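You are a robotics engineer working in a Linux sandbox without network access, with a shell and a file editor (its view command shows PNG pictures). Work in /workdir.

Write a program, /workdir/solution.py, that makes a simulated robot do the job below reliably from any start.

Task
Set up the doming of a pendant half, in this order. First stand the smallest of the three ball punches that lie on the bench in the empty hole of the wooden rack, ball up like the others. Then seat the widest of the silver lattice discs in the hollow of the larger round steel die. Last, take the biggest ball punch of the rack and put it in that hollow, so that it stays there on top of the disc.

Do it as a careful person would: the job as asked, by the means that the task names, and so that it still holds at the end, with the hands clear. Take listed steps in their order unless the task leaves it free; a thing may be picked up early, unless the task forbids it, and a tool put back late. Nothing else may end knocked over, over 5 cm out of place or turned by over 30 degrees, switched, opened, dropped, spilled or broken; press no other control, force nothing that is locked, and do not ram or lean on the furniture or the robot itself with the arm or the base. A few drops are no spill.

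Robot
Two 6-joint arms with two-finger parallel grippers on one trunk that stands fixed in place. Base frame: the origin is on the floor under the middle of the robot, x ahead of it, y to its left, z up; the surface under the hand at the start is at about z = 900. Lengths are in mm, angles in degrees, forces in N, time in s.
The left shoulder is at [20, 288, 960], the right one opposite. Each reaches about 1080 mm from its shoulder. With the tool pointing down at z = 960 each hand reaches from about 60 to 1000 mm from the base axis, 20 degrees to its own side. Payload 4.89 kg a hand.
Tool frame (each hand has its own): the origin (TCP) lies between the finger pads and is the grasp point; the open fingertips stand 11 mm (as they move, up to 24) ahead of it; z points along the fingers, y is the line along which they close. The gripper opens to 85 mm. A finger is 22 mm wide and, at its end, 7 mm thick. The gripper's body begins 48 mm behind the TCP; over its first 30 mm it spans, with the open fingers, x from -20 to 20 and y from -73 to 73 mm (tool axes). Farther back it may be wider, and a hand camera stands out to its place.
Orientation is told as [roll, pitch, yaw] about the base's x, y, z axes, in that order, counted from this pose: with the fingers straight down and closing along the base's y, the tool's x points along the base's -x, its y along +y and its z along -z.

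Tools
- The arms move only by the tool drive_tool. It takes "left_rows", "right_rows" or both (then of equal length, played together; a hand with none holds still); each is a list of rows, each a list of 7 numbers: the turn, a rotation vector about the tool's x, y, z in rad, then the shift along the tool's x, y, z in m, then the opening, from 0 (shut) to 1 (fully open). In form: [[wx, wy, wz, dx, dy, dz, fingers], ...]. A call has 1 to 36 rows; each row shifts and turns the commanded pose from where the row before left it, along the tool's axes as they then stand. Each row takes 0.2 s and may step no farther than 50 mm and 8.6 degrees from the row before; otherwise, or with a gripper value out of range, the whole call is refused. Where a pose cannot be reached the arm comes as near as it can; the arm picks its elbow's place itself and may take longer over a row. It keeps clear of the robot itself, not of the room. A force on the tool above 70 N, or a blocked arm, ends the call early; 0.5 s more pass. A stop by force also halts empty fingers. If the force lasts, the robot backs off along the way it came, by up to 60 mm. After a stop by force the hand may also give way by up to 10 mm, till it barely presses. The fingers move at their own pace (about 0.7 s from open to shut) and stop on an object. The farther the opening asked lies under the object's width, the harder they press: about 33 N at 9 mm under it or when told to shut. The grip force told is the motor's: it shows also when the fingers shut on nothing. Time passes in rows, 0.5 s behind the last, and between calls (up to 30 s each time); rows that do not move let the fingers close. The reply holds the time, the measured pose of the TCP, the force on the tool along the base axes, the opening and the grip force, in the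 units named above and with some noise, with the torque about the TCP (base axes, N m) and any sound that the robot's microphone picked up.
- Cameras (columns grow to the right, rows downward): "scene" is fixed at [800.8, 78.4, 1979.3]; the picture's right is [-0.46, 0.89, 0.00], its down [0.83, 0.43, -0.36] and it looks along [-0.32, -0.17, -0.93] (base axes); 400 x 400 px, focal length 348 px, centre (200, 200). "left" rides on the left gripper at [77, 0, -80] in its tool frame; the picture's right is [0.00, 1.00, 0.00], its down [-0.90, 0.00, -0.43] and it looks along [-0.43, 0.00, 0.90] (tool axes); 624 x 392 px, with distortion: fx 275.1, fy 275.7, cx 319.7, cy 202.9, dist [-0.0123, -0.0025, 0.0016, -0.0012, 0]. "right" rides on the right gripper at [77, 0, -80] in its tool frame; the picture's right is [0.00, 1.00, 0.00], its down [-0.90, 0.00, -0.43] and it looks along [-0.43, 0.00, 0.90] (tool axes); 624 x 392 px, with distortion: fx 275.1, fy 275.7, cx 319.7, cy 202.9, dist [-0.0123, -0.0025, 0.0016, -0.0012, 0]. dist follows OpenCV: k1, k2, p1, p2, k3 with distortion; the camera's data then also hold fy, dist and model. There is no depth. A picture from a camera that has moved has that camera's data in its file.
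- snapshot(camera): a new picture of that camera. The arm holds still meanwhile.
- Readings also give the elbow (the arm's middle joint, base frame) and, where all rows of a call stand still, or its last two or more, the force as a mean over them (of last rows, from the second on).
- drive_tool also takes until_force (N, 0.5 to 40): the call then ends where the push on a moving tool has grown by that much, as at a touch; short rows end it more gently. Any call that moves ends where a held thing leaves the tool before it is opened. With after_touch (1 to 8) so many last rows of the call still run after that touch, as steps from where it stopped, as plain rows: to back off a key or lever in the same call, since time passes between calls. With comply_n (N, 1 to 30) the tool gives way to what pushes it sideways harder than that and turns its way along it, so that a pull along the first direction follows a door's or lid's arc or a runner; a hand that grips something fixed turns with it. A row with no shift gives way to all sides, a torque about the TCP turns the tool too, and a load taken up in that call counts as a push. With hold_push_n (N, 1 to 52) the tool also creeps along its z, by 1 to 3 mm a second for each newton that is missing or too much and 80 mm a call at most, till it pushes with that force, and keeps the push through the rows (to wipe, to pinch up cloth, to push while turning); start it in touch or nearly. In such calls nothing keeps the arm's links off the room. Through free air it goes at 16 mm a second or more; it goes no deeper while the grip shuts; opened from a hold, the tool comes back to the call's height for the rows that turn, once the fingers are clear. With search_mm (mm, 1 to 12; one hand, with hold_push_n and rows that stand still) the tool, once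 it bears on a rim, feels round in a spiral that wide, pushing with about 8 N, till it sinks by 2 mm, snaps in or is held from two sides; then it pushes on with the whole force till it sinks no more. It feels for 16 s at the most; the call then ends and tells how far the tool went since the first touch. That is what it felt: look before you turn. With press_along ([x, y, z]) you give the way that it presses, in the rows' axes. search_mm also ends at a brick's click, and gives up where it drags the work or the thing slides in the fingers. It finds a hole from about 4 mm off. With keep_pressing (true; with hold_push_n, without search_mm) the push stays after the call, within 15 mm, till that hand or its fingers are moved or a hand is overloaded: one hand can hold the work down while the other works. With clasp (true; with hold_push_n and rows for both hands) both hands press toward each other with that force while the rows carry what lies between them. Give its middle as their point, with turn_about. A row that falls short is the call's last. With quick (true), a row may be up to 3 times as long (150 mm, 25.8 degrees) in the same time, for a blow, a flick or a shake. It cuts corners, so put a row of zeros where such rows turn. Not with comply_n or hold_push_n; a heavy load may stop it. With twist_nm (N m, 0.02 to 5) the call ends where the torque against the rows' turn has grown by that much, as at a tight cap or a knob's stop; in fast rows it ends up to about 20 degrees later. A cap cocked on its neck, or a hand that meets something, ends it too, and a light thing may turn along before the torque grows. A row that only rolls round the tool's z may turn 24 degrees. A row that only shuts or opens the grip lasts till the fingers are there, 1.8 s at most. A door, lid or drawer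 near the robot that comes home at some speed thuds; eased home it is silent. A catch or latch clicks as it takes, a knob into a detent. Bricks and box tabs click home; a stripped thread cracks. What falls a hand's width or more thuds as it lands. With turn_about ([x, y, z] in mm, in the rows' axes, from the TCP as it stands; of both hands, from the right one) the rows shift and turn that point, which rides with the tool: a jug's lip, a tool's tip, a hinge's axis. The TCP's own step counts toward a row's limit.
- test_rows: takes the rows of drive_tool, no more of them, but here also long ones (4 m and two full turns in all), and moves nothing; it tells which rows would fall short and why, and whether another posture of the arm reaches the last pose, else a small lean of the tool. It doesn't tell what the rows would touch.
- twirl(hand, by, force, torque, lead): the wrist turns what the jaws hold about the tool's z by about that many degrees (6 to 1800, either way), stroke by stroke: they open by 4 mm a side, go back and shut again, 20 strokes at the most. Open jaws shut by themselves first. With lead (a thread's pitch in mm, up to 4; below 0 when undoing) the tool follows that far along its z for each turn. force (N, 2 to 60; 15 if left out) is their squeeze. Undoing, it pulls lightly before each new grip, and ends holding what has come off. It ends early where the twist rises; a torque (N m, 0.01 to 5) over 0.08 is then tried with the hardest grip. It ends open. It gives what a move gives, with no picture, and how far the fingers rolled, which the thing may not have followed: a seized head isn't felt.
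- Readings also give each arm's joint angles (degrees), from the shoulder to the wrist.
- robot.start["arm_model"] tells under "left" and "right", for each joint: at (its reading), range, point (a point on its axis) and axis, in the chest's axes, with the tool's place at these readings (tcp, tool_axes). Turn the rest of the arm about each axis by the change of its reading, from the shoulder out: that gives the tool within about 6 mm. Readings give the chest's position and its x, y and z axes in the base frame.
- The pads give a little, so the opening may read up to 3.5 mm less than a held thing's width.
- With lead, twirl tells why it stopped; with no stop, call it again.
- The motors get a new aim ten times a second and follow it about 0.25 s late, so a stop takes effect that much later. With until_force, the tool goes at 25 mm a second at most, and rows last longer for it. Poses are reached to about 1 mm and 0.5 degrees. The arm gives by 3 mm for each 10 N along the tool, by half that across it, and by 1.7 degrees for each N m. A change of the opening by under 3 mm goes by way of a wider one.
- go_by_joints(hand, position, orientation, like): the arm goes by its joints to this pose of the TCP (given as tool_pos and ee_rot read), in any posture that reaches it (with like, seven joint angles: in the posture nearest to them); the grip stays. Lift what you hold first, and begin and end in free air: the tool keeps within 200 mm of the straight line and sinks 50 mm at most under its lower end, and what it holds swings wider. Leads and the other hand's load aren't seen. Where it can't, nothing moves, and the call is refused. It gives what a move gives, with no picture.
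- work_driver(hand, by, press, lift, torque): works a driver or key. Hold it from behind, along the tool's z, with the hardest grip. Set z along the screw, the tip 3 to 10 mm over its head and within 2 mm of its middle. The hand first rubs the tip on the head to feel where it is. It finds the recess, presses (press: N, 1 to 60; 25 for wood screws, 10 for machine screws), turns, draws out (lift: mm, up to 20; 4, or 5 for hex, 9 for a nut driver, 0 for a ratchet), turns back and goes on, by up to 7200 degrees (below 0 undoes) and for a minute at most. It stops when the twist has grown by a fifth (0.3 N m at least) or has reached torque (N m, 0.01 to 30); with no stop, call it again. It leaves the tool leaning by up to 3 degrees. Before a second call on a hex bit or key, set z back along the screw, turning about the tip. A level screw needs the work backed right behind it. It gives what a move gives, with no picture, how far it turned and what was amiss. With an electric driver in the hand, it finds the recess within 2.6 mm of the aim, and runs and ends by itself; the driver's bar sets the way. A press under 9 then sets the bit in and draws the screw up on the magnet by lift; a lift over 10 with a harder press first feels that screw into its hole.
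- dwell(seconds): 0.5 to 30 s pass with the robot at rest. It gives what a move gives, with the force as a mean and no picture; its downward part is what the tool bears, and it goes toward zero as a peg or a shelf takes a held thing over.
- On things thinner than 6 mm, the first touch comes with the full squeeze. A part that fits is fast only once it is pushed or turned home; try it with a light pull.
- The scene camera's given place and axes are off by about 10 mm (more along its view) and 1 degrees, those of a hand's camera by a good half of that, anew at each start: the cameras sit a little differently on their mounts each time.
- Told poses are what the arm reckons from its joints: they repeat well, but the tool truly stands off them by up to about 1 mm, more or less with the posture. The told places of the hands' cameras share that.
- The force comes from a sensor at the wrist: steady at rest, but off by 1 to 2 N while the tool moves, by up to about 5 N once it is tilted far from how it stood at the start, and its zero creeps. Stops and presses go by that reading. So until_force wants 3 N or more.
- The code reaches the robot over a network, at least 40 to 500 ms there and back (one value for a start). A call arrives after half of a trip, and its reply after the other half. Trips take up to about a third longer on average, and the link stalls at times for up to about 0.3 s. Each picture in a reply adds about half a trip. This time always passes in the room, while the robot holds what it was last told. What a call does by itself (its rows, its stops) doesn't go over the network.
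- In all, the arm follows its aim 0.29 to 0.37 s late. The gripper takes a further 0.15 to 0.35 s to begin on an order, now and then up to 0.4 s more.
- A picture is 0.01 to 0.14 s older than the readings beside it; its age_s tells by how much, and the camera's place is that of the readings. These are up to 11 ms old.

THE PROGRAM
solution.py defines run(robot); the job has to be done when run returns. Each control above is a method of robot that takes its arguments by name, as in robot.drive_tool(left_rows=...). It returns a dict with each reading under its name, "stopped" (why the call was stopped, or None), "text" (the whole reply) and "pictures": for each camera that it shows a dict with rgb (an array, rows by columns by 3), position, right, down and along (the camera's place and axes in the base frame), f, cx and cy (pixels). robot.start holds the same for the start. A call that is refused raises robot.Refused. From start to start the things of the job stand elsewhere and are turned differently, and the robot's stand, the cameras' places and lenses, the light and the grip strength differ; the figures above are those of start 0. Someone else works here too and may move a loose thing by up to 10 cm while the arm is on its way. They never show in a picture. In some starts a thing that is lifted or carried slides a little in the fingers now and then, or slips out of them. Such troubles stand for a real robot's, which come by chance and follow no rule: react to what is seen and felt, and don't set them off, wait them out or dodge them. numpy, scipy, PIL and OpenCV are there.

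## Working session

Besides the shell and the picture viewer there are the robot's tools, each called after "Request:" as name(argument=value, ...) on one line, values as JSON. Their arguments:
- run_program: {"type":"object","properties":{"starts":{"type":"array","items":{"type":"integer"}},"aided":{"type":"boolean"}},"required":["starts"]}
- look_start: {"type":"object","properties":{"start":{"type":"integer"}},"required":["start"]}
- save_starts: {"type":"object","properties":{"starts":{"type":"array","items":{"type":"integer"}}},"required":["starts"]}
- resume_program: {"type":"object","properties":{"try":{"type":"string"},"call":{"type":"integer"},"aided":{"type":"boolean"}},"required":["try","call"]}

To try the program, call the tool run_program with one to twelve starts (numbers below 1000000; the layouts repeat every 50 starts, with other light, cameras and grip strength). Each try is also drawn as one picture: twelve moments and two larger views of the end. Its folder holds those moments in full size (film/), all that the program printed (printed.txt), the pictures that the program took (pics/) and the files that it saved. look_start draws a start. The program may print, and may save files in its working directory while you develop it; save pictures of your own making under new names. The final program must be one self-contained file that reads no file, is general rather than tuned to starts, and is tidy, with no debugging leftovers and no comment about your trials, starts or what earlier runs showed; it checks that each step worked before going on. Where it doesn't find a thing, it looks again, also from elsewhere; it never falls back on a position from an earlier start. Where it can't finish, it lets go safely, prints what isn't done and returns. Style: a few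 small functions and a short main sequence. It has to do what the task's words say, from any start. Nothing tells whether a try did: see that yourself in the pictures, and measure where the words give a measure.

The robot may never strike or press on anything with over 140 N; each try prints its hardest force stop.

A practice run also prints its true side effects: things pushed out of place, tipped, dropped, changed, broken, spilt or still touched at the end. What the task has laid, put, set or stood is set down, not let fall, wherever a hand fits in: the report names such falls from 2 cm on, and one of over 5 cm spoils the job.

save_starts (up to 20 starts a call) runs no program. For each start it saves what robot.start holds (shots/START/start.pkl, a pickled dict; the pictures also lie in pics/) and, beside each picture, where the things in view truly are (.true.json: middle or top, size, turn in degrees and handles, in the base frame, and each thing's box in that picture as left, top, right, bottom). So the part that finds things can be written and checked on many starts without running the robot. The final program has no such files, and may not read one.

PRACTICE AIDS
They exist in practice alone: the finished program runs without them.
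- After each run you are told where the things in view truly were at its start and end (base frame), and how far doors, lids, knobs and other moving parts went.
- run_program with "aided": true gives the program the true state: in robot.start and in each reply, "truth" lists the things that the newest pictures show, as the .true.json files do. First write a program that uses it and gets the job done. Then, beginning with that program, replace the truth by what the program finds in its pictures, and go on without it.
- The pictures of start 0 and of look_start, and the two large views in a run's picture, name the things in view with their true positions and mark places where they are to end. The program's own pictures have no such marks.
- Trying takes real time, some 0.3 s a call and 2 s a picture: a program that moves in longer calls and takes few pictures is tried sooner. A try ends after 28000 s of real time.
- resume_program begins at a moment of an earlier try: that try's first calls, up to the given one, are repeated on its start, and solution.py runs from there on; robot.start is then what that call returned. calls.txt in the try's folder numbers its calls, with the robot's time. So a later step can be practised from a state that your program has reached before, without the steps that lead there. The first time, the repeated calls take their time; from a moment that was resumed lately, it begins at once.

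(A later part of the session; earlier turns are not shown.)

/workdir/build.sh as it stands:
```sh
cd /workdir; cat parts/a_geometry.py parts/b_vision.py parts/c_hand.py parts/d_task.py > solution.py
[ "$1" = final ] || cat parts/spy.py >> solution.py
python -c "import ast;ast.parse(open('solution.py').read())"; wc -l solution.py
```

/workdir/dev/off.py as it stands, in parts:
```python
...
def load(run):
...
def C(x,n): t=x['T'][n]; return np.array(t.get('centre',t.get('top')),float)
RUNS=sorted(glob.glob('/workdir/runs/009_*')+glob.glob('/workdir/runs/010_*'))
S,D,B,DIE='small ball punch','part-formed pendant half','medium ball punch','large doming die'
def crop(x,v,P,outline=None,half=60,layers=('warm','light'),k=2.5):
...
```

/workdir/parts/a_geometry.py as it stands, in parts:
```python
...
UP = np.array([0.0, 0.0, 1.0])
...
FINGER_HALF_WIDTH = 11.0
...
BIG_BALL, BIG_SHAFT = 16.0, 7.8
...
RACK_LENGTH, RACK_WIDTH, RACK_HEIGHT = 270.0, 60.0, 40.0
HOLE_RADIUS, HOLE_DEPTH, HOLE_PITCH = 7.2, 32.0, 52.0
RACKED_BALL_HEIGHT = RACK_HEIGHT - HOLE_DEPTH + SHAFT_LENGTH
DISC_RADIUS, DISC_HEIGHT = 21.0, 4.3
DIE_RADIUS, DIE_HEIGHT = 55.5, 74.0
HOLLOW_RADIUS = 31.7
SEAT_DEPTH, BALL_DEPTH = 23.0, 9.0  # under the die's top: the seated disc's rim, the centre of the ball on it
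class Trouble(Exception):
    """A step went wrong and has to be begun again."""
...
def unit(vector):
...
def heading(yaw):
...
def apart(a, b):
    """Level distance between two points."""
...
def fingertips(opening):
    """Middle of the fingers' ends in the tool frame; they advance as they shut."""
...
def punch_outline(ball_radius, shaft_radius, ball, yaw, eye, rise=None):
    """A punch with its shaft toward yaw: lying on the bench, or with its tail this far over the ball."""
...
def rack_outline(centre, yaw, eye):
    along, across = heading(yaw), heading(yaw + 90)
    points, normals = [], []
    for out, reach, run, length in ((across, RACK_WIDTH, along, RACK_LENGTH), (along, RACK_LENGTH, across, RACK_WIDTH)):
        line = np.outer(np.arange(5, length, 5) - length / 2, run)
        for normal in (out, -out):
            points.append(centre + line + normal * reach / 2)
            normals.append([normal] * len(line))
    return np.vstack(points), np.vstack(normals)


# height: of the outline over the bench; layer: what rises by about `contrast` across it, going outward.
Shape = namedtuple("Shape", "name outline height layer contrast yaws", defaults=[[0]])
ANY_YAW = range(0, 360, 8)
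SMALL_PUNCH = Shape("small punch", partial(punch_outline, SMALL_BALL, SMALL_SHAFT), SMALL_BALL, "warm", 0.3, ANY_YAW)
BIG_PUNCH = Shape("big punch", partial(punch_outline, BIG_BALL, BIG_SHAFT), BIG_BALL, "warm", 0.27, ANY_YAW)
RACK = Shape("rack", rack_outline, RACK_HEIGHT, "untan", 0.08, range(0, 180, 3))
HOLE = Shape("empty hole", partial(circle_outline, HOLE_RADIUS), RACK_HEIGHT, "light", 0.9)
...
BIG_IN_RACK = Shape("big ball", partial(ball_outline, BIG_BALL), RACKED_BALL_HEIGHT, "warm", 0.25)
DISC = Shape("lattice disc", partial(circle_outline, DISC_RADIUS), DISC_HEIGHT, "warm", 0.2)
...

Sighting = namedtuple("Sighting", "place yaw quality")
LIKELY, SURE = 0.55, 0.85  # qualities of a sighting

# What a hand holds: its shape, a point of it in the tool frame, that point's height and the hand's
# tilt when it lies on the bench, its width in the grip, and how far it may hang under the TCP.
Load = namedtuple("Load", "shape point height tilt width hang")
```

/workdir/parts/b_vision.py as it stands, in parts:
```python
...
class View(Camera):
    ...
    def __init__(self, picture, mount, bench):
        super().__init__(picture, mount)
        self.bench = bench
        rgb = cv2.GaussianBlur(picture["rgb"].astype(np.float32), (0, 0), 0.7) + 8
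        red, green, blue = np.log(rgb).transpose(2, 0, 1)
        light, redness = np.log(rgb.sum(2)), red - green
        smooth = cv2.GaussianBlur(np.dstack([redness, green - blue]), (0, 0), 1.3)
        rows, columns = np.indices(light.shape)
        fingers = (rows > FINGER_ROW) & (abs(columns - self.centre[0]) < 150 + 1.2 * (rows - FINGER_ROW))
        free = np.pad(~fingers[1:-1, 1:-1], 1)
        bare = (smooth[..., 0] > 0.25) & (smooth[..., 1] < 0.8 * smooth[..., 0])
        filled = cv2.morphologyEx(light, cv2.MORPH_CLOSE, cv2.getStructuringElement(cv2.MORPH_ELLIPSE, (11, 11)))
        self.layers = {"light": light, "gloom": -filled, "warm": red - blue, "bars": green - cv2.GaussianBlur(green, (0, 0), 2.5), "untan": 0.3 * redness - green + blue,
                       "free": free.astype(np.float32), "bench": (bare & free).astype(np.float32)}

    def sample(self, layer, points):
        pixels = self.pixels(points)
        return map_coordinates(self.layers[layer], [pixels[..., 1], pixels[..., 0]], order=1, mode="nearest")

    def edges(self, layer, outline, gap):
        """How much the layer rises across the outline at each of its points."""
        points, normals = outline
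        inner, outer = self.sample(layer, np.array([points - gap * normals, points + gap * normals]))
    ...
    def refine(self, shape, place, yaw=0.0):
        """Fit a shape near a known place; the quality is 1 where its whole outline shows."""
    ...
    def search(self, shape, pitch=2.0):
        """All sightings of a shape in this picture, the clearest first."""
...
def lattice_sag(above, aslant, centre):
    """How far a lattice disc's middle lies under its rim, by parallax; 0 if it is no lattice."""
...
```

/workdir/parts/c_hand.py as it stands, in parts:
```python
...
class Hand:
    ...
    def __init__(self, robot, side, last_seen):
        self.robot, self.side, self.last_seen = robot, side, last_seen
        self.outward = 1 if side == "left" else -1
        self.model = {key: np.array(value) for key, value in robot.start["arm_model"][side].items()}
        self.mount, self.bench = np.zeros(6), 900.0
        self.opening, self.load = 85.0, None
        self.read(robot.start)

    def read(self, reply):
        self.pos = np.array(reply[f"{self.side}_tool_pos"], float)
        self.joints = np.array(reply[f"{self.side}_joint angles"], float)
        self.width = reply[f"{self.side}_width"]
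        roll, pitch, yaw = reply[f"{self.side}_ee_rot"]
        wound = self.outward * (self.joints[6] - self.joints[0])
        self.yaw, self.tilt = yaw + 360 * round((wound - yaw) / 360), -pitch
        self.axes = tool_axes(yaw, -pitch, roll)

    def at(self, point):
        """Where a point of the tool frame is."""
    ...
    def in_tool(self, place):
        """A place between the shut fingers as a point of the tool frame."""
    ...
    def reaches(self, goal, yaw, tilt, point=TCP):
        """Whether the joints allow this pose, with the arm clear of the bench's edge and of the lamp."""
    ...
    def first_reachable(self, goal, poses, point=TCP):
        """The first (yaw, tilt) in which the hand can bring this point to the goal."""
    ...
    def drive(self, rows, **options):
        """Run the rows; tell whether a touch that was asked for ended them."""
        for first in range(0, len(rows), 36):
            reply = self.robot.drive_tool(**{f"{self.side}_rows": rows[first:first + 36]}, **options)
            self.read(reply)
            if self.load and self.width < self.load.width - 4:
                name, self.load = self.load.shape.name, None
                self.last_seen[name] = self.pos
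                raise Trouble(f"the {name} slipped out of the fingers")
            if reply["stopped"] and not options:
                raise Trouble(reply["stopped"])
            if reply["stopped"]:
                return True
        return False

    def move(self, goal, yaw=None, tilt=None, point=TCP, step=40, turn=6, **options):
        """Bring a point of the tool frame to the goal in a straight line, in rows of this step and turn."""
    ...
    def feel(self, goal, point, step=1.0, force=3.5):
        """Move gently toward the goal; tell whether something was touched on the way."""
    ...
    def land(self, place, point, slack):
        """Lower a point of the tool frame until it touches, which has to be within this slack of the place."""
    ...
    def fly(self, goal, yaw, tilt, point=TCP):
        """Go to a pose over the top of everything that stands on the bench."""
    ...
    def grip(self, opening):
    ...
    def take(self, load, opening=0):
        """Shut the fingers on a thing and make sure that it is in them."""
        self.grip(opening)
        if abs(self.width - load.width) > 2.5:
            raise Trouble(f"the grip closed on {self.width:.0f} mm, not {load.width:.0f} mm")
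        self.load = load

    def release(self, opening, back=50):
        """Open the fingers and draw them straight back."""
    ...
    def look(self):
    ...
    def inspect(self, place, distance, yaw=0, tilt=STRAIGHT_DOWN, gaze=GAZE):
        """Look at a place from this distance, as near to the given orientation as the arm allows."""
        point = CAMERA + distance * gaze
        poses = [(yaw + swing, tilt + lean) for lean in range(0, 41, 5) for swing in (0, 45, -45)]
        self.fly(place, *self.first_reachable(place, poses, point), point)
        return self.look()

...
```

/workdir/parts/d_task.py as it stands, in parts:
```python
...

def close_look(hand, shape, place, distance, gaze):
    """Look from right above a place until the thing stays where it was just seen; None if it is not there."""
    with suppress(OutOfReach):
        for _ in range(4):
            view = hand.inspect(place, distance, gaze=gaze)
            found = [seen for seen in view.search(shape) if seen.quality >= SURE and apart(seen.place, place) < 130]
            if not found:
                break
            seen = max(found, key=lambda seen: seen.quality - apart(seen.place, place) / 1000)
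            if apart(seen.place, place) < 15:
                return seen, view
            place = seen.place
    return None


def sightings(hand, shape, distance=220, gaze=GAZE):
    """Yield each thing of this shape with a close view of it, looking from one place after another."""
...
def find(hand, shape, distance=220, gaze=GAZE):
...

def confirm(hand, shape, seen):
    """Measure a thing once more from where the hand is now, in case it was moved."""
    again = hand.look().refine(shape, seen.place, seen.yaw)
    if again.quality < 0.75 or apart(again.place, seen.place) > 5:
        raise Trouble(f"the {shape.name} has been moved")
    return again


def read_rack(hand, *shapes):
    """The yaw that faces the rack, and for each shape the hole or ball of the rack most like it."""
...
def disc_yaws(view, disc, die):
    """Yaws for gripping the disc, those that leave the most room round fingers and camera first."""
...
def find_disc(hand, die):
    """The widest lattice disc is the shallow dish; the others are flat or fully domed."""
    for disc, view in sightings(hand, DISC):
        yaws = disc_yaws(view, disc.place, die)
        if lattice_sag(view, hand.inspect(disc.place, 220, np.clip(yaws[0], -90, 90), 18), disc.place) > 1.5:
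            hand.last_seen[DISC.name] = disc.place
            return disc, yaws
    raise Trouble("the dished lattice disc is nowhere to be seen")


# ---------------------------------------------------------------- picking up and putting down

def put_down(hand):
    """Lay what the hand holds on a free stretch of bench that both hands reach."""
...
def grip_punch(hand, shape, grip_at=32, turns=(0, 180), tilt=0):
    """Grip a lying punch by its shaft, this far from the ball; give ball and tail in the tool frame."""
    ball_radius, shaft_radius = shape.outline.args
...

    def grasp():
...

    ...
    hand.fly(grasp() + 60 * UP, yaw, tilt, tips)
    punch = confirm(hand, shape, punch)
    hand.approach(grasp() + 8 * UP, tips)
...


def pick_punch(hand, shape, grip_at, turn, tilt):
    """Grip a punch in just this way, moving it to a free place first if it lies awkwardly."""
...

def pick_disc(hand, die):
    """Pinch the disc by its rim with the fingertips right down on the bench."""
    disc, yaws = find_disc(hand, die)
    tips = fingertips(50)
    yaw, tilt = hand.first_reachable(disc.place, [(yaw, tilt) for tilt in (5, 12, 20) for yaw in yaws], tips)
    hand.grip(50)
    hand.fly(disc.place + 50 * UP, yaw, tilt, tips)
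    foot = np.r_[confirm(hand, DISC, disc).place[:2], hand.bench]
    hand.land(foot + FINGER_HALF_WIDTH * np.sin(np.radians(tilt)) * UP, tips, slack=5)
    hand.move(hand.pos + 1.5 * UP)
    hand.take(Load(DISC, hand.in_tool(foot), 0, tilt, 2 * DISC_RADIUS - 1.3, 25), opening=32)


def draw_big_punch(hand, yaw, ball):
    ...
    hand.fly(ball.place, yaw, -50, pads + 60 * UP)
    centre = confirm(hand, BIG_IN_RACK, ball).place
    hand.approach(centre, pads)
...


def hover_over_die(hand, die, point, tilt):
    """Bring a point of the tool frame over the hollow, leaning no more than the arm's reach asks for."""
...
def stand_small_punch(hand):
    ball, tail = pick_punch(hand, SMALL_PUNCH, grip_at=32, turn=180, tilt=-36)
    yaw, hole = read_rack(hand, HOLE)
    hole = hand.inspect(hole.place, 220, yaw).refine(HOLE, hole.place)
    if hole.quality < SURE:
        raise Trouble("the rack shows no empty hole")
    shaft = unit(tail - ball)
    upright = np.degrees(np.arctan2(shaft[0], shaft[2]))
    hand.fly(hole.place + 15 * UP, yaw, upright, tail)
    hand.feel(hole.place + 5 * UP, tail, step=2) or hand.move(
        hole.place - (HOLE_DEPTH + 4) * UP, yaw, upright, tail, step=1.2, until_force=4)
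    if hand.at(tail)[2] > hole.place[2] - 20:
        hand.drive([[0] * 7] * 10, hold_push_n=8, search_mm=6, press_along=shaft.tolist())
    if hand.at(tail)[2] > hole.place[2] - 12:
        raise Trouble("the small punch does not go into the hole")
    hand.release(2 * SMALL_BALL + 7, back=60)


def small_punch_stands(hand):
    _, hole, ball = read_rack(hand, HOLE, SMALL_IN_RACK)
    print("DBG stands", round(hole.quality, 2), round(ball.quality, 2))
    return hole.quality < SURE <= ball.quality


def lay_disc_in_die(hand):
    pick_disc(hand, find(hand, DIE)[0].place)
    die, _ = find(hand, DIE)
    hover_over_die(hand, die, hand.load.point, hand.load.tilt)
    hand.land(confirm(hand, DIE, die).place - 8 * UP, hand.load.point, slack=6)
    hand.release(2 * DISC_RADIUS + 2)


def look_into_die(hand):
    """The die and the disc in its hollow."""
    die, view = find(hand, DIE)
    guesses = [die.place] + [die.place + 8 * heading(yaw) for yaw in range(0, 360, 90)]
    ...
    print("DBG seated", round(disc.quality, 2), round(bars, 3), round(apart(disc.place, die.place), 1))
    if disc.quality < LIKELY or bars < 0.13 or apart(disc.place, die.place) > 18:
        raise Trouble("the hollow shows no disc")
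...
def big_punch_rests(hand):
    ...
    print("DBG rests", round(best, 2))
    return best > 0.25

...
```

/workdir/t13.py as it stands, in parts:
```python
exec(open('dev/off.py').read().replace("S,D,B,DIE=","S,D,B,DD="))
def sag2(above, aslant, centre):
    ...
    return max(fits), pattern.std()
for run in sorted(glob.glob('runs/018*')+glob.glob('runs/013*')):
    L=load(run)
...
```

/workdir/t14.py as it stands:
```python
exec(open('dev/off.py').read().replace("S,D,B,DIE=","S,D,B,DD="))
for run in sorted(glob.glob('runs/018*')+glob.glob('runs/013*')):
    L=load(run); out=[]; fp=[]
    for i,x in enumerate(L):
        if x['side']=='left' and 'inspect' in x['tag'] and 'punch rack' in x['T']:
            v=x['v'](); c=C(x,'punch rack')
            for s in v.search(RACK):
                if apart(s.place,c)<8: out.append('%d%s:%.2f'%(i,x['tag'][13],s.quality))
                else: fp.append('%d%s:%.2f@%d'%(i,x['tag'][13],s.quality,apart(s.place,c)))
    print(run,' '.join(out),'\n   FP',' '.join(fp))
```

```bash
cd /workdir && cat > t15.py <<'E'
exec(open('dev/off.py').read().replace("S,D,B,DIE=","S,D,B,DD="))
def rests(view,die):
    ball = die.place - BALL_DEPTH * UP
    outlines = [punch_outline(BIG_BALL, BIG_SHAFT, ball - back * heading(yaw), yaw, view.eye, rise=36)
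                for yaw in range(0, 360, 3) for back in (-3, 0, 3, 6)]
    return max(np.median(abs(view.edges("light", outline, 2))[32:]) for outline in outlines)
for run in sorted(glob.glob('runs/018*')+glob.glob('runs/013*')):
    L=load(run); out=[]; fp=[]
    for i,x in enumerate(L):
        if x['side']=='right' and x['tag'].endswith('close_look') and DD in x['T']:
            v=x['v'](); c=C(x,DD)
            if apart(v.eye,c)>90: continue
            die=v.refine(DIE,np.r_[c[:2],974])
            if die.quality>0.8: out.append('%d%s:%.2f'%(i,'+' if B in x['T'] and apart(C(x,B),c)<40 else '',rests(v,die)))
            if len(fp)<6:
              for sh in (BIG_PUNCH,SMALL_PUNCH):
                for s in v.search(sh)[:2]: fp.append('%s %d:%.2f@%s'%(sh.name[0],i,s.quality,(s.place-c)[:2].round()))
    print(run,' '.join(out),'\n   punches',' '.join(fp))
E
time python t15.py
```

```text
runs/013_start5 27:0.19 33:0.19 36:0.28 49+:0.51 
   punches b 27:0.61@[ 31. 140.] b 27:0.60@[97. 48.] s 27:0.62@[ -4. -90.] s 27:0.56@[ 33. 138.] b 33:0.61@[97. 48.] b 33:0.60@[ 31. 140.] s 33:0.63@[ -4. -90.] s 33:0.56@[ 34. 138.]
runs/013_start6 27:0.07 33:0.07 36:0.07 47:0.30 49+:0.52 
   punches b 27:0.71@[113.  71.] b 27:0.68@[  -0. -272.] s 27:0.73@[   4. -310.] s 27:0.72@[111. 133.] b 33:0.68@[  -0. -273.] b 33:0.65@[   3. -311.] s 33:0.75@[   4. -310.] s 33:0.73@[111. 133.]
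runs/018_start25 26:0.07 32:0.07 35:0.08 37:0.08 39:0.08 50:0.17 52+:0.73 
   punches b 26:0.71@[ 81. 122.] b 26:0.71@[ -93. -160.] s 26:0.71@[ -28. -255.] s 26:0.67@[ -25. -314.] b 32:0.70@[ 81. 122.] b 32:0.68@[ -28. -256.] s 32:0.74@[ -28. -254.] s 32:0.62@[ -25. -313.]
runs/018_start34 26:0.07 31:0.07 33:0.07 38:0.07 40:0.07 44:0.07 46:0.08 51:0.07 53:0.07 58:0.09 
   punches b 26:0.71@[120.  91.] b 26:0.68@[  14. -292.] s 26:0.77@[  13. -291.] s 26:0.76@[118. 152.] b 31:0.71@[120.  91.] b 31:0.67@[113. 147.] s 31:0.76@[  13. -291.] s 31:0.75@[118. 152.]
runs/018_start35 26:0.10 32:0.07 35:0.08 37:0.08 39:0.08 50:0.21 52+:0.48 
   punches b 26:0.73@[104.  71.] b 26:0.68@[  -8. -272.] s 26:0.73@[  -7. -312.] s 26:0.71@[100. 135.] b 32:0.73@[104.  72.] b 32:0.67@[  -7. -272.] s 32:0.70@[100. 135.] s 32:0.65@[108.  68.]
runs/018_start38  
   punches 
runs/018_start44 27:0.17 35:0.16 38:0.16 40:0.17 42:0.15 53:0.24 55+:0.62 
   punches b 27:0.61@[ -71. -272.] b 27:0.56@[102.   5.] s 27:0.68@[100.  73.] s 27:0.66@[100.  31.] b 35:0.69@[ -71. -273.] b 35:0.62@[94. 66.] s 35:0.69@[ -69. -273.] s 35:0.61@[101.  31.]
runs/018_start9 27:0.20 33:0.26 35:0.19 42:0.19 44:0.21 84:0.22 86:0.23 92:0.19 94:0.20 100:0.24 
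   punches b 27:0.79@[-117.   88.] b 27:0.71@[-104.  149.] s 27:0.82@[-109.  155.] s 27:0.81@[-116.   89.] b 33:0.78@[-117.   89.] b 33:0.70@[-24. 107.] s 33:0.85@[-109.  155.] s 33:0.80@[-116.   89.]
real	0m23.326s
user	0m22.991s
sys	0m0.463s
```

```bash
cd /workdir && cp -r parts parts_v018 && python - <<'E'
import re
def sub(f, pairs):
    s=open(f).read()
    for a,b in pairs:
        assert s.count(a)==1,(f,a,s.count(a))
        s=s.replace(a,b)
    open(f,'w').write(s)

sub('parts/a_geometry.py',[
('''    for out, reach, run, length in ((across, RACK_WIDTH, along, RACK_LENGTH), (along, RACK_LENGTH, across, RACK_WIDTH)):
        line = np.outer(np.arange(5, length, 5) - length / 2, run)
''','''    for out, reach, run, length in ((across, RACK_WIDTH, along, RACK_LENGTH), (along, RACK_LENGTH, across, RACK_WIDTH)):
        line = np.outer(np.linspace(5, length - 5, round(3 * length**0.5)) - length / 2, run)
'''),
('''# height: of the outline over the bench; layer: what rises by about `contrast` across it, going outward.
Shape = namedtuple("Shape", "name outline height layer contrast yaws", defaults=[[0]])
''','''Sighting = namedtuple("Sighting", "place yaw quality")
LIKELY, SURE = 0.55, 0.85  # qualities of a sighting

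# height: of the outline over the bench; layer: what rises by about `contrast` across it, going outward.
Shape = namedtuple("Shape", "name outline height layer contrast yaws sure", defaults=[[0], SURE])
'''),
('"untan", 0.08, range(0, 180, 3))','"untan", 0.08, range(0, 180, 3), sure=0.72)'),
('''Sighting = namedtuple("Sighting", "place yaw quality")
LIKELY, SURE = 0.55, 0.85  # qualities of a sighting

# What a hand''','# What a hand'),
('DISC_RADIUS, DISC_HEIGHT = 21.0, 4.3\n','DISC_RADIUS, DISC_HEIGHT = 21.0, 4.3\nDISC_WIDTH = 40.5  # as the fingers measure it\n'),
])
sub('parts/b_vision.py',[
('''        self.layers = {"light": light, "gloom": -filled, "warm": red - blue, "bars": green - cv2.GaussianBlur(green, (0, 0), 2.5), "untan": 0.3 * redness - green + blue,
                       "free": free.astype(np.float32), "bench": (bare & free).astype(np.float32)}
''','''        self.layers = {
            "light": light,
            "warm": red - blue,  # low on metal, high on wood
            "untan": 0.3 * redness - green + blue,  # low on the rack's wood
            "bars": green - cv2.GaussianBlur(green, (0, 0), 2.5),  # the fine pattern of a lattice
            "gloom": -filled,  # low on a lattice, its gaps included
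            "free": free.astype(np.float32),
            "bench": (bare & free).astype(np.float32),
        }
''')])
sub('parts/c_hand.py',[
('self.opening, self.load = 85.0, None\n','self.opening, self.load, self.has_dropped = 85.0, None, False\n'),
('self.width = reply[f"{self.side}_width"]\n','self.width, self.squeeze = reply[f"{self.side}_width"], reply[f"{self.side}_grip_force"]\n'),
('''            if self.load and self.width < self.load.width - 4:
                name, self.load = self.load.shape.name, None
''','''            if self.load and (self.squeeze < 1 or self.width < self.load.width - 4):
                name, self.load, self.has_dropped = self.load.shape.name, None, True
'''),
('if abs(self.width - load.width) > 2.5:','if self.squeeze < 1 or abs(self.width - load.width) > 2.5:'),
('for swing in (0, 45, -45)]','for swing in (0, 45, -45, 90, -90)]'),
])
sub('parts/d_task.py',[
('if seen.quality >= SURE and apart(seen.place, place) < 130]','if seen.quality >= shape.sure and apart(seen.place, place) < 130]'),
('''def confirm(hand, shape, seen):
    """Measure a thing once more from where the hand is now, in case it was moved."""
    again = hand.look().refine(shape, seen.place, seen.yaw)
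''','''def confirm(view, shape, seen):
    """Measure a thing once more in a fresh view, in case it was moved."""
    again = view.refine(shape, seen.place, seen.yaw)
'''),
('''    for disc, view in sightings(hand, DISC):
        yaws = disc_yaws(view, disc.place, die)
        if lattice_sag(view, hand.inspect(disc.place, 220, np.clip(yaws[0], -90, 90), 18), disc.place) > 1.5:
            hand.last_seen[DISC.name] = disc.place
            return disc, yaws
''','''    for disc, view in sightings(hand, DISC):
        with suppress(OutOfReach):
            yaws = disc_yaws(view, disc.place, die)
            sag = lattice_sag(view, hand.inspect(disc.place, 220, np.clip(yaws[0], -90, 90), 18), disc.place)
            print("DBG sag", disc.place.round(), sag)
            upturned = hand.has_dropped and -4.7 < sag < -1.5
            if sag > 1.5 or upturned:
                hand.last_seen[DISC.name] = disc.place
                return disc, yaws, upturned
'''),
('punch = confirm(hand, shape, punch)','punch = confirm(hand.look(), shape, punch)'),
('confirm(hand, BIG_IN_RACK, ball)','confirm(hand.look(), BIG_IN_RACK, ball)'),
('''def pick_disc(hand, die):
    """Pinch the disc by its rim with the fingertips right down on the bench."""
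    disc, yaws = find_disc(hand, die)
    tips = fingertips(50)
    yaw, tilt = hand.first_reachable(disc.place, [(yaw, tilt) for tilt in (5, 12, 20) for yaw in yaws], tips)
    hand.grip(50)
    hand.fly(disc.place + 50 * UP, yaw, tilt, tips)
    foot = np.r_[confirm(hand, DISC, disc).place[:2], hand.bench]
    hand.land(foot + FINGER_HALF_WIDTH * np.sin(np.radians(tilt)) * UP, tips, slack=5)
    hand.move(hand.pos + 1.5 * UP)
    hand.take(Load(DISC, hand.in_tool(foot), 0, tilt, 2 * DISC_RADIUS - 1.3, 25), opening=32)
''','''def hover_over_disc(hand, disc, poses):
    """Bring the open fingers over the disc; give the point of the bench under its middle."""
    yaw, tilt = hand.first_reachable(disc.place, poses, fingertips(50))
    hand.grip(50)
    hand.fly(disc.place + 50 * UP, yaw, tilt, fingertips(50))
    return np.r_[confirm(hand.look(), DISC, disc).place[:2], hand.bench]


def pick_disc(hand, disc, yaws):
    """Pinch the disc gently by its rim, with the fingertips right down on the bench."""
    foot = hover_over_disc(hand, disc, [(yaw, tilt) for tilt in (5, 12, 20) for yaw in yaws])
    hand.land(foot + FINGER_HALF_WIDTH * np.sin(np.radians(hand.tilt)) * UP, fingertips(50), slack=5)
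    hand.move(hand.pos + 1.2 * UP)
    hand.take(Load(DISC, hand.in_tool(foot), 0, hand.tilt, DISC_WIDTH, 25), opening=DISC_WIDTH - 4)


def nip_upturned_disc(hand, foot):
    """On its face the disc offers only a knife edge, which the fingertips hold lightly and not at every yaw."""
    tips = fingertips(DISC_WIDTH)
    for yaw in hand.yaw + np.arange(-12, 13, 4):
        hand.grip(52)
        hand.move(foot + 6 * UP, yaw, 0, tips)
        hand.feel(foot - 4 * UP, tips, step=0.8, force=4)
        hand.grip(DISC_WIDTH - 2.5)
        hand.feel(foot + 8 * UP, tips, step=4)
        print("DBG nip", round(yaw), hand.width, hand.squeeze)
        if hand.squeeze > 1.5:
            hand.load = Load(DISC, tips, 0, 0, DISC_WIDTH, 25)
            return
    raise Trouble("the upturned disc gives no hold")


def turn_disc_over(hand, disc, yaws, die):
    """Perch the disc on the die's rim, grip it firmly there, and stand it on edge to topple onto its back."""
    tips = fingertips(DISC_WIDTH)
    poses = ((yaw, 0) for yaw in yaws if hand.reaches(die + 15 * UP, yaw, 12, tips))
    foot, yaw = hover_over_disc(hand, disc, poses), hand.yaw
    across = (DIE_RADIUS + HOLLOW_RADIUS) / 2 * heading(yaw + 90)
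    perch = min(die + across, die - across, key=np.linalg.norm)
    nip_upturned_disc(hand, foot)
    hand.move(np.r_[foot[:2], perch[2] + 15], point=tips, step=48)
    hand.move(perch + 15 * UP, yaw, 12, tips, step=46)
    hand.move(perch + 4 * UP, point=tips)
    hand.release(DISC_WIDTH + 8, back=0)
    pads = tips - 5 * UP
    hand.move(perch, yaw, 36, pads, turn=3)
    hand.take(Load(DISC, pads, DISC_RADIUS, -64, DISC_WIDTH, 25), opening=DISC_WIDTH - 6)
    put_down(hand)
'''),
('''    ball, tail = pick_punch(hand, SMALL_PUNCH, grip_at=32, turn=180, tilt=-36)
    yaw, hole = read_rack(hand, HOLE)
    hole = hand.inspect(hole.place, 220, yaw).refine(HOLE, hole.place)
    if hole.quality < SURE:
        raise Trouble("the rack shows no empty hole")
    shaft = unit(tail - ball)
    upright = np.degrees(np.arctan2(shaft[0], shaft[2]))
    hand.fly(hole.place + 15 * UP, yaw, upright, tail)
    hand.feel(hole.place + 5 * UP, tail, step=2) or hand.move(
        hole.place - (HOLE_DEPTH + 4) * UP, yaw, upright, tail, step=1.2, until_force=4)
    if hand.at(tail)[2] > hole.place[2] - 20:
        hand.drive([[0] * 7] * 10, hold_push_n=8, search_mm=6, press_along=shaft.tolist())
    if hand.at(tail)[2] > hole.place[2] - 12:
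        raise Trouble("the small punch does not go into the hole")
''','''    yaw, hole = read_rack(hand, HOLE)
    if hole.quality < SURE:
        raise Trouble("the rack shows no empty hole")
    ball, tail = pick_punch(hand, SMALL_PUNCH, grip_at=32, turn=180, tilt=-36)
    mouth = confirm(hand.inspect(hole.place, 220, yaw), HOLE, hole).place
    shaft = unit(tail - ball)
    upright = np.degrees(np.arctan2(shaft[0], shaft[2]))

    def depth():
        return mouth[2] - hand.at(tail)[2]

    hand.fly(mouth + 15 * UP, yaw, upright, tail)
    hand.move(mouth - (HOLE_DEPTH + 4) * UP, yaw, upright, tail, step=1.5, until_force=4)
    print("DBG depth", round(depth(), 1))
    if depth() < 5:
        hand.drive([[0] * 7] * 10, hold_push_n=8, search_mm=7, press_along=shaft.tolist())
    if 5 < depth() < HOLE_DEPTH - 3:
        hand.feel(hand.at(tail) - (HOLE_DEPTH + 4 - depth()) * UP, tail, force=10)
    print("DBG depth", round(depth(), 1))
    if depth() < HOLE_DEPTH / 2:
        raise Trouble("the small punch does not go into the hole")
'''),
('''    pick_disc(hand, find(hand, DIE)[0].place)
    die, _ = find(hand, DIE)
    hover_over_die(hand, die, hand.load.point, hand.load.tilt)
    hand.land(confirm(hand, DIE, die).place - 8 * UP, hand.load.point, slack=6)
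''','''    die, _ = find(hand, DIE)
    disc, yaws, upturned = find_disc(hand, die.place)
    if upturned:
        turn_disc_over(hand, disc, yaws, die.place)
        raise Trouble("the disc had to be turned over first")
    pick_disc(hand, disc, yaws)
    hover_over_die(hand, die, hand.load.point, hand.load.tilt)
    hand.land(confirm(hand.look(), DIE, die).place - 8 * UP, hand.load.point, slack=6)
'''),
('disc.quality < LIKELY or bars < 0.13 or','disc.quality < 0.65 or bars < 0.11 or'),
('return best > 0.25','return best > 0.33'),
('tries=5','tries=10'),
])
E
sh build.sh; python t14.py
```

```text
927 solution.py
runs/013_start5 16s:0.93 19s:0.89 20c:0.92 21s:0.88 22s:0.92 23c:0.92 37s:0.92 38c:0.92 41s:1.00 42c:1.00 
   FP 16s:0.72@34 19s:0.69@35 20c:0.73@49 21s:0.84@35 21s:0.58@62 22s:0.72@26 22s:0.56@85 23c:0.74@24 23c:0.72@49 23c:0.57@83 37s:0.75@25 37s:0.71@51 37s:0.55@83 38c:0.74@24 38c:0.71@49 38c:0.57@84 40p:0.57@22 40p:0.56@22 41s:0.72@51 41s:0.57@84 42c:0.72@49
runs/013_start6 20s:1.00 21c:0.93 22s:0.88 23s:0.94 24c:0.94 37s:0.94 38c:0.93 41s:1.00 42c:1.00 
   FP 16s:0.63@11 19s:0.62@12 20s:0.85@40 20s:0.59@63 22s:0.85@35 23s:0.73@26 23s:0.59@85 24c:0.71@25 37s:0.73@26 38c:0.72@49 38c:0.72@26 41s:0.72@51 42c:0.73@49 42c:0.58@82
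runs/018_start25 16s:0.90 19s:0.81 20c:0.90 21s:0.85 22s:0.90 23c:0.86 40s:0.90 41c:0.89 
   FP 16s:0.69@34 21s:0.83@35 21s:0.57@61 23c:0.72@49 23c:0.72@26 23c:0.57@85 40s:0.70@51 40s:0.58@86 41c:0.70@49 41c:0.67@27 41c:0.57@85 43p:0.58@22
runs/018_start34 16s:0.64 19s:0.63 20c:0.92 21s:0.86 22s:0.92 23c:0.92 
   FP 21s:0.84@33 21s:0.57@61 22s:0.57@88 23c:0.59@84
runs/018_start35 16s:0.63 19s:0.61 20c:0.86 21s:0.88 22s:0.90 23c:0.83 40s:0.87 41c:0.90 
   FP 20c:0.67@25 21s:0.82@33 22s:0.56@75 23c:0.70@48 23c:0.69@26 41c:0.72@26 45c:0.56@23
runs/018_start38 16s:0.56 19s:0.62 20c:0.83 21s:0.56 25c:0.81 30s:0.57 38s:0.63 39c:0.87 43s:0.86 44c:0.87 45s:0.88 46s:0.86 47c:0.85 73s:0.86 74c:0.85 
   FP 20c:0.64@50 24s:0.59@17 25c:0.60@29 39c:0.68@25 43s:0.63@27 44c:0.68@49 44c:0.68@25 45s:0.83@35 46s:0.68@27 46s:0.63@54 47c:0.65@53 73s:0.68@26 73s:0.64@54 74c:0.69@26
runs/018_start44 20s:0.99 21c:0.89 22s:0.89 23s:0.87 24c:0.92 43s:0.90 44c:0.90 
   FP 16s:0.62@12 19s:0.58@12 20s:0.80@40 22s:0.86@35 22s:0.59@62 23s:0.68@26 24c:0.71@49 24c:0.59@86 43s:0.70@26 43s:0.55@86 44c:0.56@86
runs/018_start9 16s:0.91 19s:0.90 20c:0.89 21s:0.89 22s:0.88 23c:0.86 
   FP 16s:0.77@41 19s:0.69@41 20c:0.69@50 20c:0.66@28 21s:0.86@35 21s:0.62@62 22s:0.63@27 22s:0.63@52 23c:0.58@87
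```

```bash
cd /workdir && ls && cat build.sh && cat parts/a_geometry.py
```

```text
build.sh
dev
parts
parts_v018
pics
runs
shots
solution.py
start0
t1.py
t10.py
t11.py
t12.py
t13.py
t14.py
t15.py
t2.py
t3.py
t4.py
t5.py
t6.py
t7.py
t8.py
t9.py
tr.py
cd /workdir; cat parts/a_geometry.py parts/b_vision.py parts/c_hand.py parts/d_task.py > solution.py
[ "$1" = final ] || cat parts/spy.py >> solution.py
python -c "import ast;ast.parse(open('solution.py').read())"; wc -l solution.py
"""Sets up the doming of a pendant half, working from the two hand cameras.

Lengths are in mm and angles in degrees. A hand's orientation is a yaw and a tilt: with a
positive tilt the fingers point toward the yaw's heading and the camera hangs below them.
"""
from collections import namedtuple
from contextlib import suppress
from functools import partial

import cv2
import numpy as np
from scipy.ndimage import map_coordinates
from scipy.optimize import least_squares, minimize
from scipy.spatial.transform import Rotation

UP = np.array([0.0, 0.0, 1.0])
TCP = np.zeros(3)
CAMERA = np.array([77.0, 0.0, -80.0])
GAZE = np.array([-0.156, 0.0, 0.988])  # a line of sight that passes clear of the fingers
STRAIGHT_DOWN = -9  # the tilt that makes this line vertical
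GAZE_ASIDE = np.array([-0.143, 0.39, 0.91])  # one that also passes the big ball when it is held
FINGER_HALF_WIDTH = 11.0
FINGER_ROW = 230  # picture row where the fingers begin
LAMP_CORNER, LAMP_BERTH = np.array([725.0, -540.0]), 140.0  # a lamp hangs beyond and to the right of this

SMALL_BALL, SMALL_SHAFT = 12.5, 7.2  # radii
BIG_BALL, BIG_SHAFT = 16.0, 7.8
GREY = 0.9  # only this much of a polished ball looks grey; its rim mirrors the wood
SHAFT_LENGTH = 78.0  # from the ball's centre to the tail
RACK_LENGTH, RACK_WIDTH, RACK_HEIGHT = 270.0, 60.0, 40.0
HOLE_RADIUS, HOLE_DEPTH, HOLE_PITCH = 7.2, 32.0, 52.0
RACKED_BALL_HEIGHT = RACK_HEIGHT - HOLE_DEPTH + SHAFT_LENGTH
DISC_RADIUS, DISC_HEIGHT = 21.0, 4.3
DISC_WIDTH = 40.5  # as the fingers measure it
DIE_RADIUS, DIE_HEIGHT = 55.5, 74.0
HOLLOW_RADIUS = 31.7
SEAT_DEPTH, BALL_DEPTH = 23.0, 9.0  # under the die's top: the seated disc's rim, the centre of the ball on it


class Trouble(Exception):
    """A step went wrong and has to be begun again."""


class OutOfReach(Trouble):
    """The hand cannot get to a place: the arm does not reach it, or something is in the way."""


# ---------------------------------------------------------------- geometry

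def unit(vector):
    return vector / np.linalg.norm(vector)


def heading(yaw):
    return np.array([np.cos(np.radians(yaw)), np.sin(np.radians(yaw)), 0.0])


def bearing(vector):
    return np.degrees(np.arctan2(vector[1], vector[0]))


def apart(a, b):
    """Level distance between two points."""
    return np.hypot(a[0] - b[0], a[1] - b[1])


def tool_axes(yaw, tilt, roll=0.0):
    turn = Rotation.from_euler("xyz", [roll, -tilt, yaw], degrees=True)
    return turn.as_matrix() @ np.diag([-1.0, 1.0, -1.0])


def fingertips(opening):
    """Middle of the fingers' ends in the tool frame; they advance as they shut."""
    return (np.sqrt(57.15**2 - (opening / 2 - 5.5) ** 2) - 32.5) * UP


def level_grid(centre, half, pitch):
    steps = np.arange(-half, half + pitch / 2, pitch)
    return centre + np.dstack([*np.meshgrid(steps, steps, indexing="ij"), np.zeros((len(steps),) * 2)])


def shaft_direction(yaw, rise):
    return np.sqrt(1 - (rise / SHAFT_LENGTH) ** 2) * heading(yaw) + rise / SHAFT_LENGTH * UP


# An outline is a pair of arrays: points on a thing's edge as seen from eye, and outward normals.

def circle_outline(radius, centre, yaw=0, eye=None, axis=UP):
    angles = np.linspace(0, 2 * np.pi, 48, endpoint=False)
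    normals = np.c_[np.cos(angles), np.sin(angles)] @ np.linalg.svd(axis[None])[2][1:]
    return centre + radius * normals, normals


def ball_outline(radius, centre, yaw, eye):
    return circle_outline(GREY * radius, centre, axis=eye - centre)


def punch_outline(ball_radius, shaft_radius, ball, yaw, eye, rise=None):
    """A punch with its shaft toward yaw: lying on the bench, or with its tail this far over the ball."""
    along = shaft_direction(yaw, shaft_radius - ball_radius if rise is None else rise)
    tail = ball + SHAFT_LENGTH * along
    sight = unit(tail - eye)
    side = unit(np.cross(along, sight))
    back = unit(np.cross(side, eye - ball))
    back *= -np.sign(back @ along)
    lip = np.cross(along, side)
    lip *= -np.sign((lip @ sight) * (along @ sight))
    arc, end = np.radians(np.linspace(-130, 130, 32)), np.radians(np.linspace(-50, 50, 10))
    round_ball = np.outer(np.cos(arc), back) + np.outer(np.sin(arc), side)
    round_tail = np.outer(np.cos(end), lip) + np.outer(np.sin(end), side)
    shaft, flank = np.linspace(ball + 1.3 * ball_radius * along, tail - 3 * along, 18), 0.93 * shaft_radius
    points = [ball + GREY * ball_radius * round_ball, shaft + flank * side, shaft - flank * side, tail + flank * round_tail]
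    return np.vstack(points), np.vstack([round_ball, [side] * 18, [-side] * 18, [along] * 10])


def rack_outline(centre, yaw, eye):
    along, across = heading(yaw), heading(yaw + 90)
    points, normals = [], []
    for out, reach, run, length in ((across, RACK_WIDTH, along, RACK_LENGTH), (along, RACK_LENGTH, across, RACK_WIDTH)):
        line = np.outer(np.linspace(5, length - 5, round(3 * length**0.5)) - length / 2, run)
        for normal in (out, -out):
            points.append(centre + line + normal * reach / 2)
            normals.append([normal] * len(line))
    return np.vstack(points), np.vstack(normals)


Sighting = namedtuple("Sighting", "place yaw quality")
LIKELY, SURE = 0.55, 0.85  # qualities of a sighting

# height: of the outline over the bench; layer: what rises by about `contrast` across it, going outward.
Shape = namedtuple("Shape", "name outline height layer contrast yaws sure", defaults=[[0], SURE])
ANY_YAW = range(0, 360, 8)
SMALL_PUNCH = Shape("small punch", partial(punch_outline, SMALL_BALL, SMALL_SHAFT), SMALL_BALL, "warm", 0.3, ANY_YAW)
BIG_PUNCH = Shape("big punch", partial(punch_outline, BIG_BALL, BIG_SHAFT), BIG_BALL, "warm", 0.27, ANY_YAW)
RACK = Shape("rack", rack_outline, RACK_HEIGHT, "untan", 0.08, range(0, 180, 3), sure=0.72)
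HOLE = Shape("empty hole", partial(circle_outline, HOLE_RADIUS), RACK_HEIGHT, "light", 0.9)
SMALL_IN_RACK = Shape("small ball", partial(ball_outline, SMALL_BALL), RACKED_BALL_HEIGHT, "warm", 0.25)
BIG_IN_RACK = Shape("big ball", partial(ball_outline, BIG_BALL), RACKED_BALL_HEIGHT, "warm", 0.25)
DISC = Shape("lattice disc", partial(circle_outline, DISC_RADIUS), DISC_HEIGHT, "warm", 0.2)
DIE = Shape("large die", partial(circle_outline, HOLLOW_RADIUS), DIE_HEIGHT, "light", 0.7)
SEATED_DISC = Shape("seated disc", partial(circle_outline, DISC_RADIUS), DIE_HEIGHT - SEAT_DEPTH, "gloom", 0.4)

# What a hand holds: its shape, a point of it in the tool frame, that point's height and the hand's
# tilt when it lies on the bench, its width in the grip, and how far it may hang under the TCP.
Load = namedtuple("Load", "shape point height tilt width hang")
```

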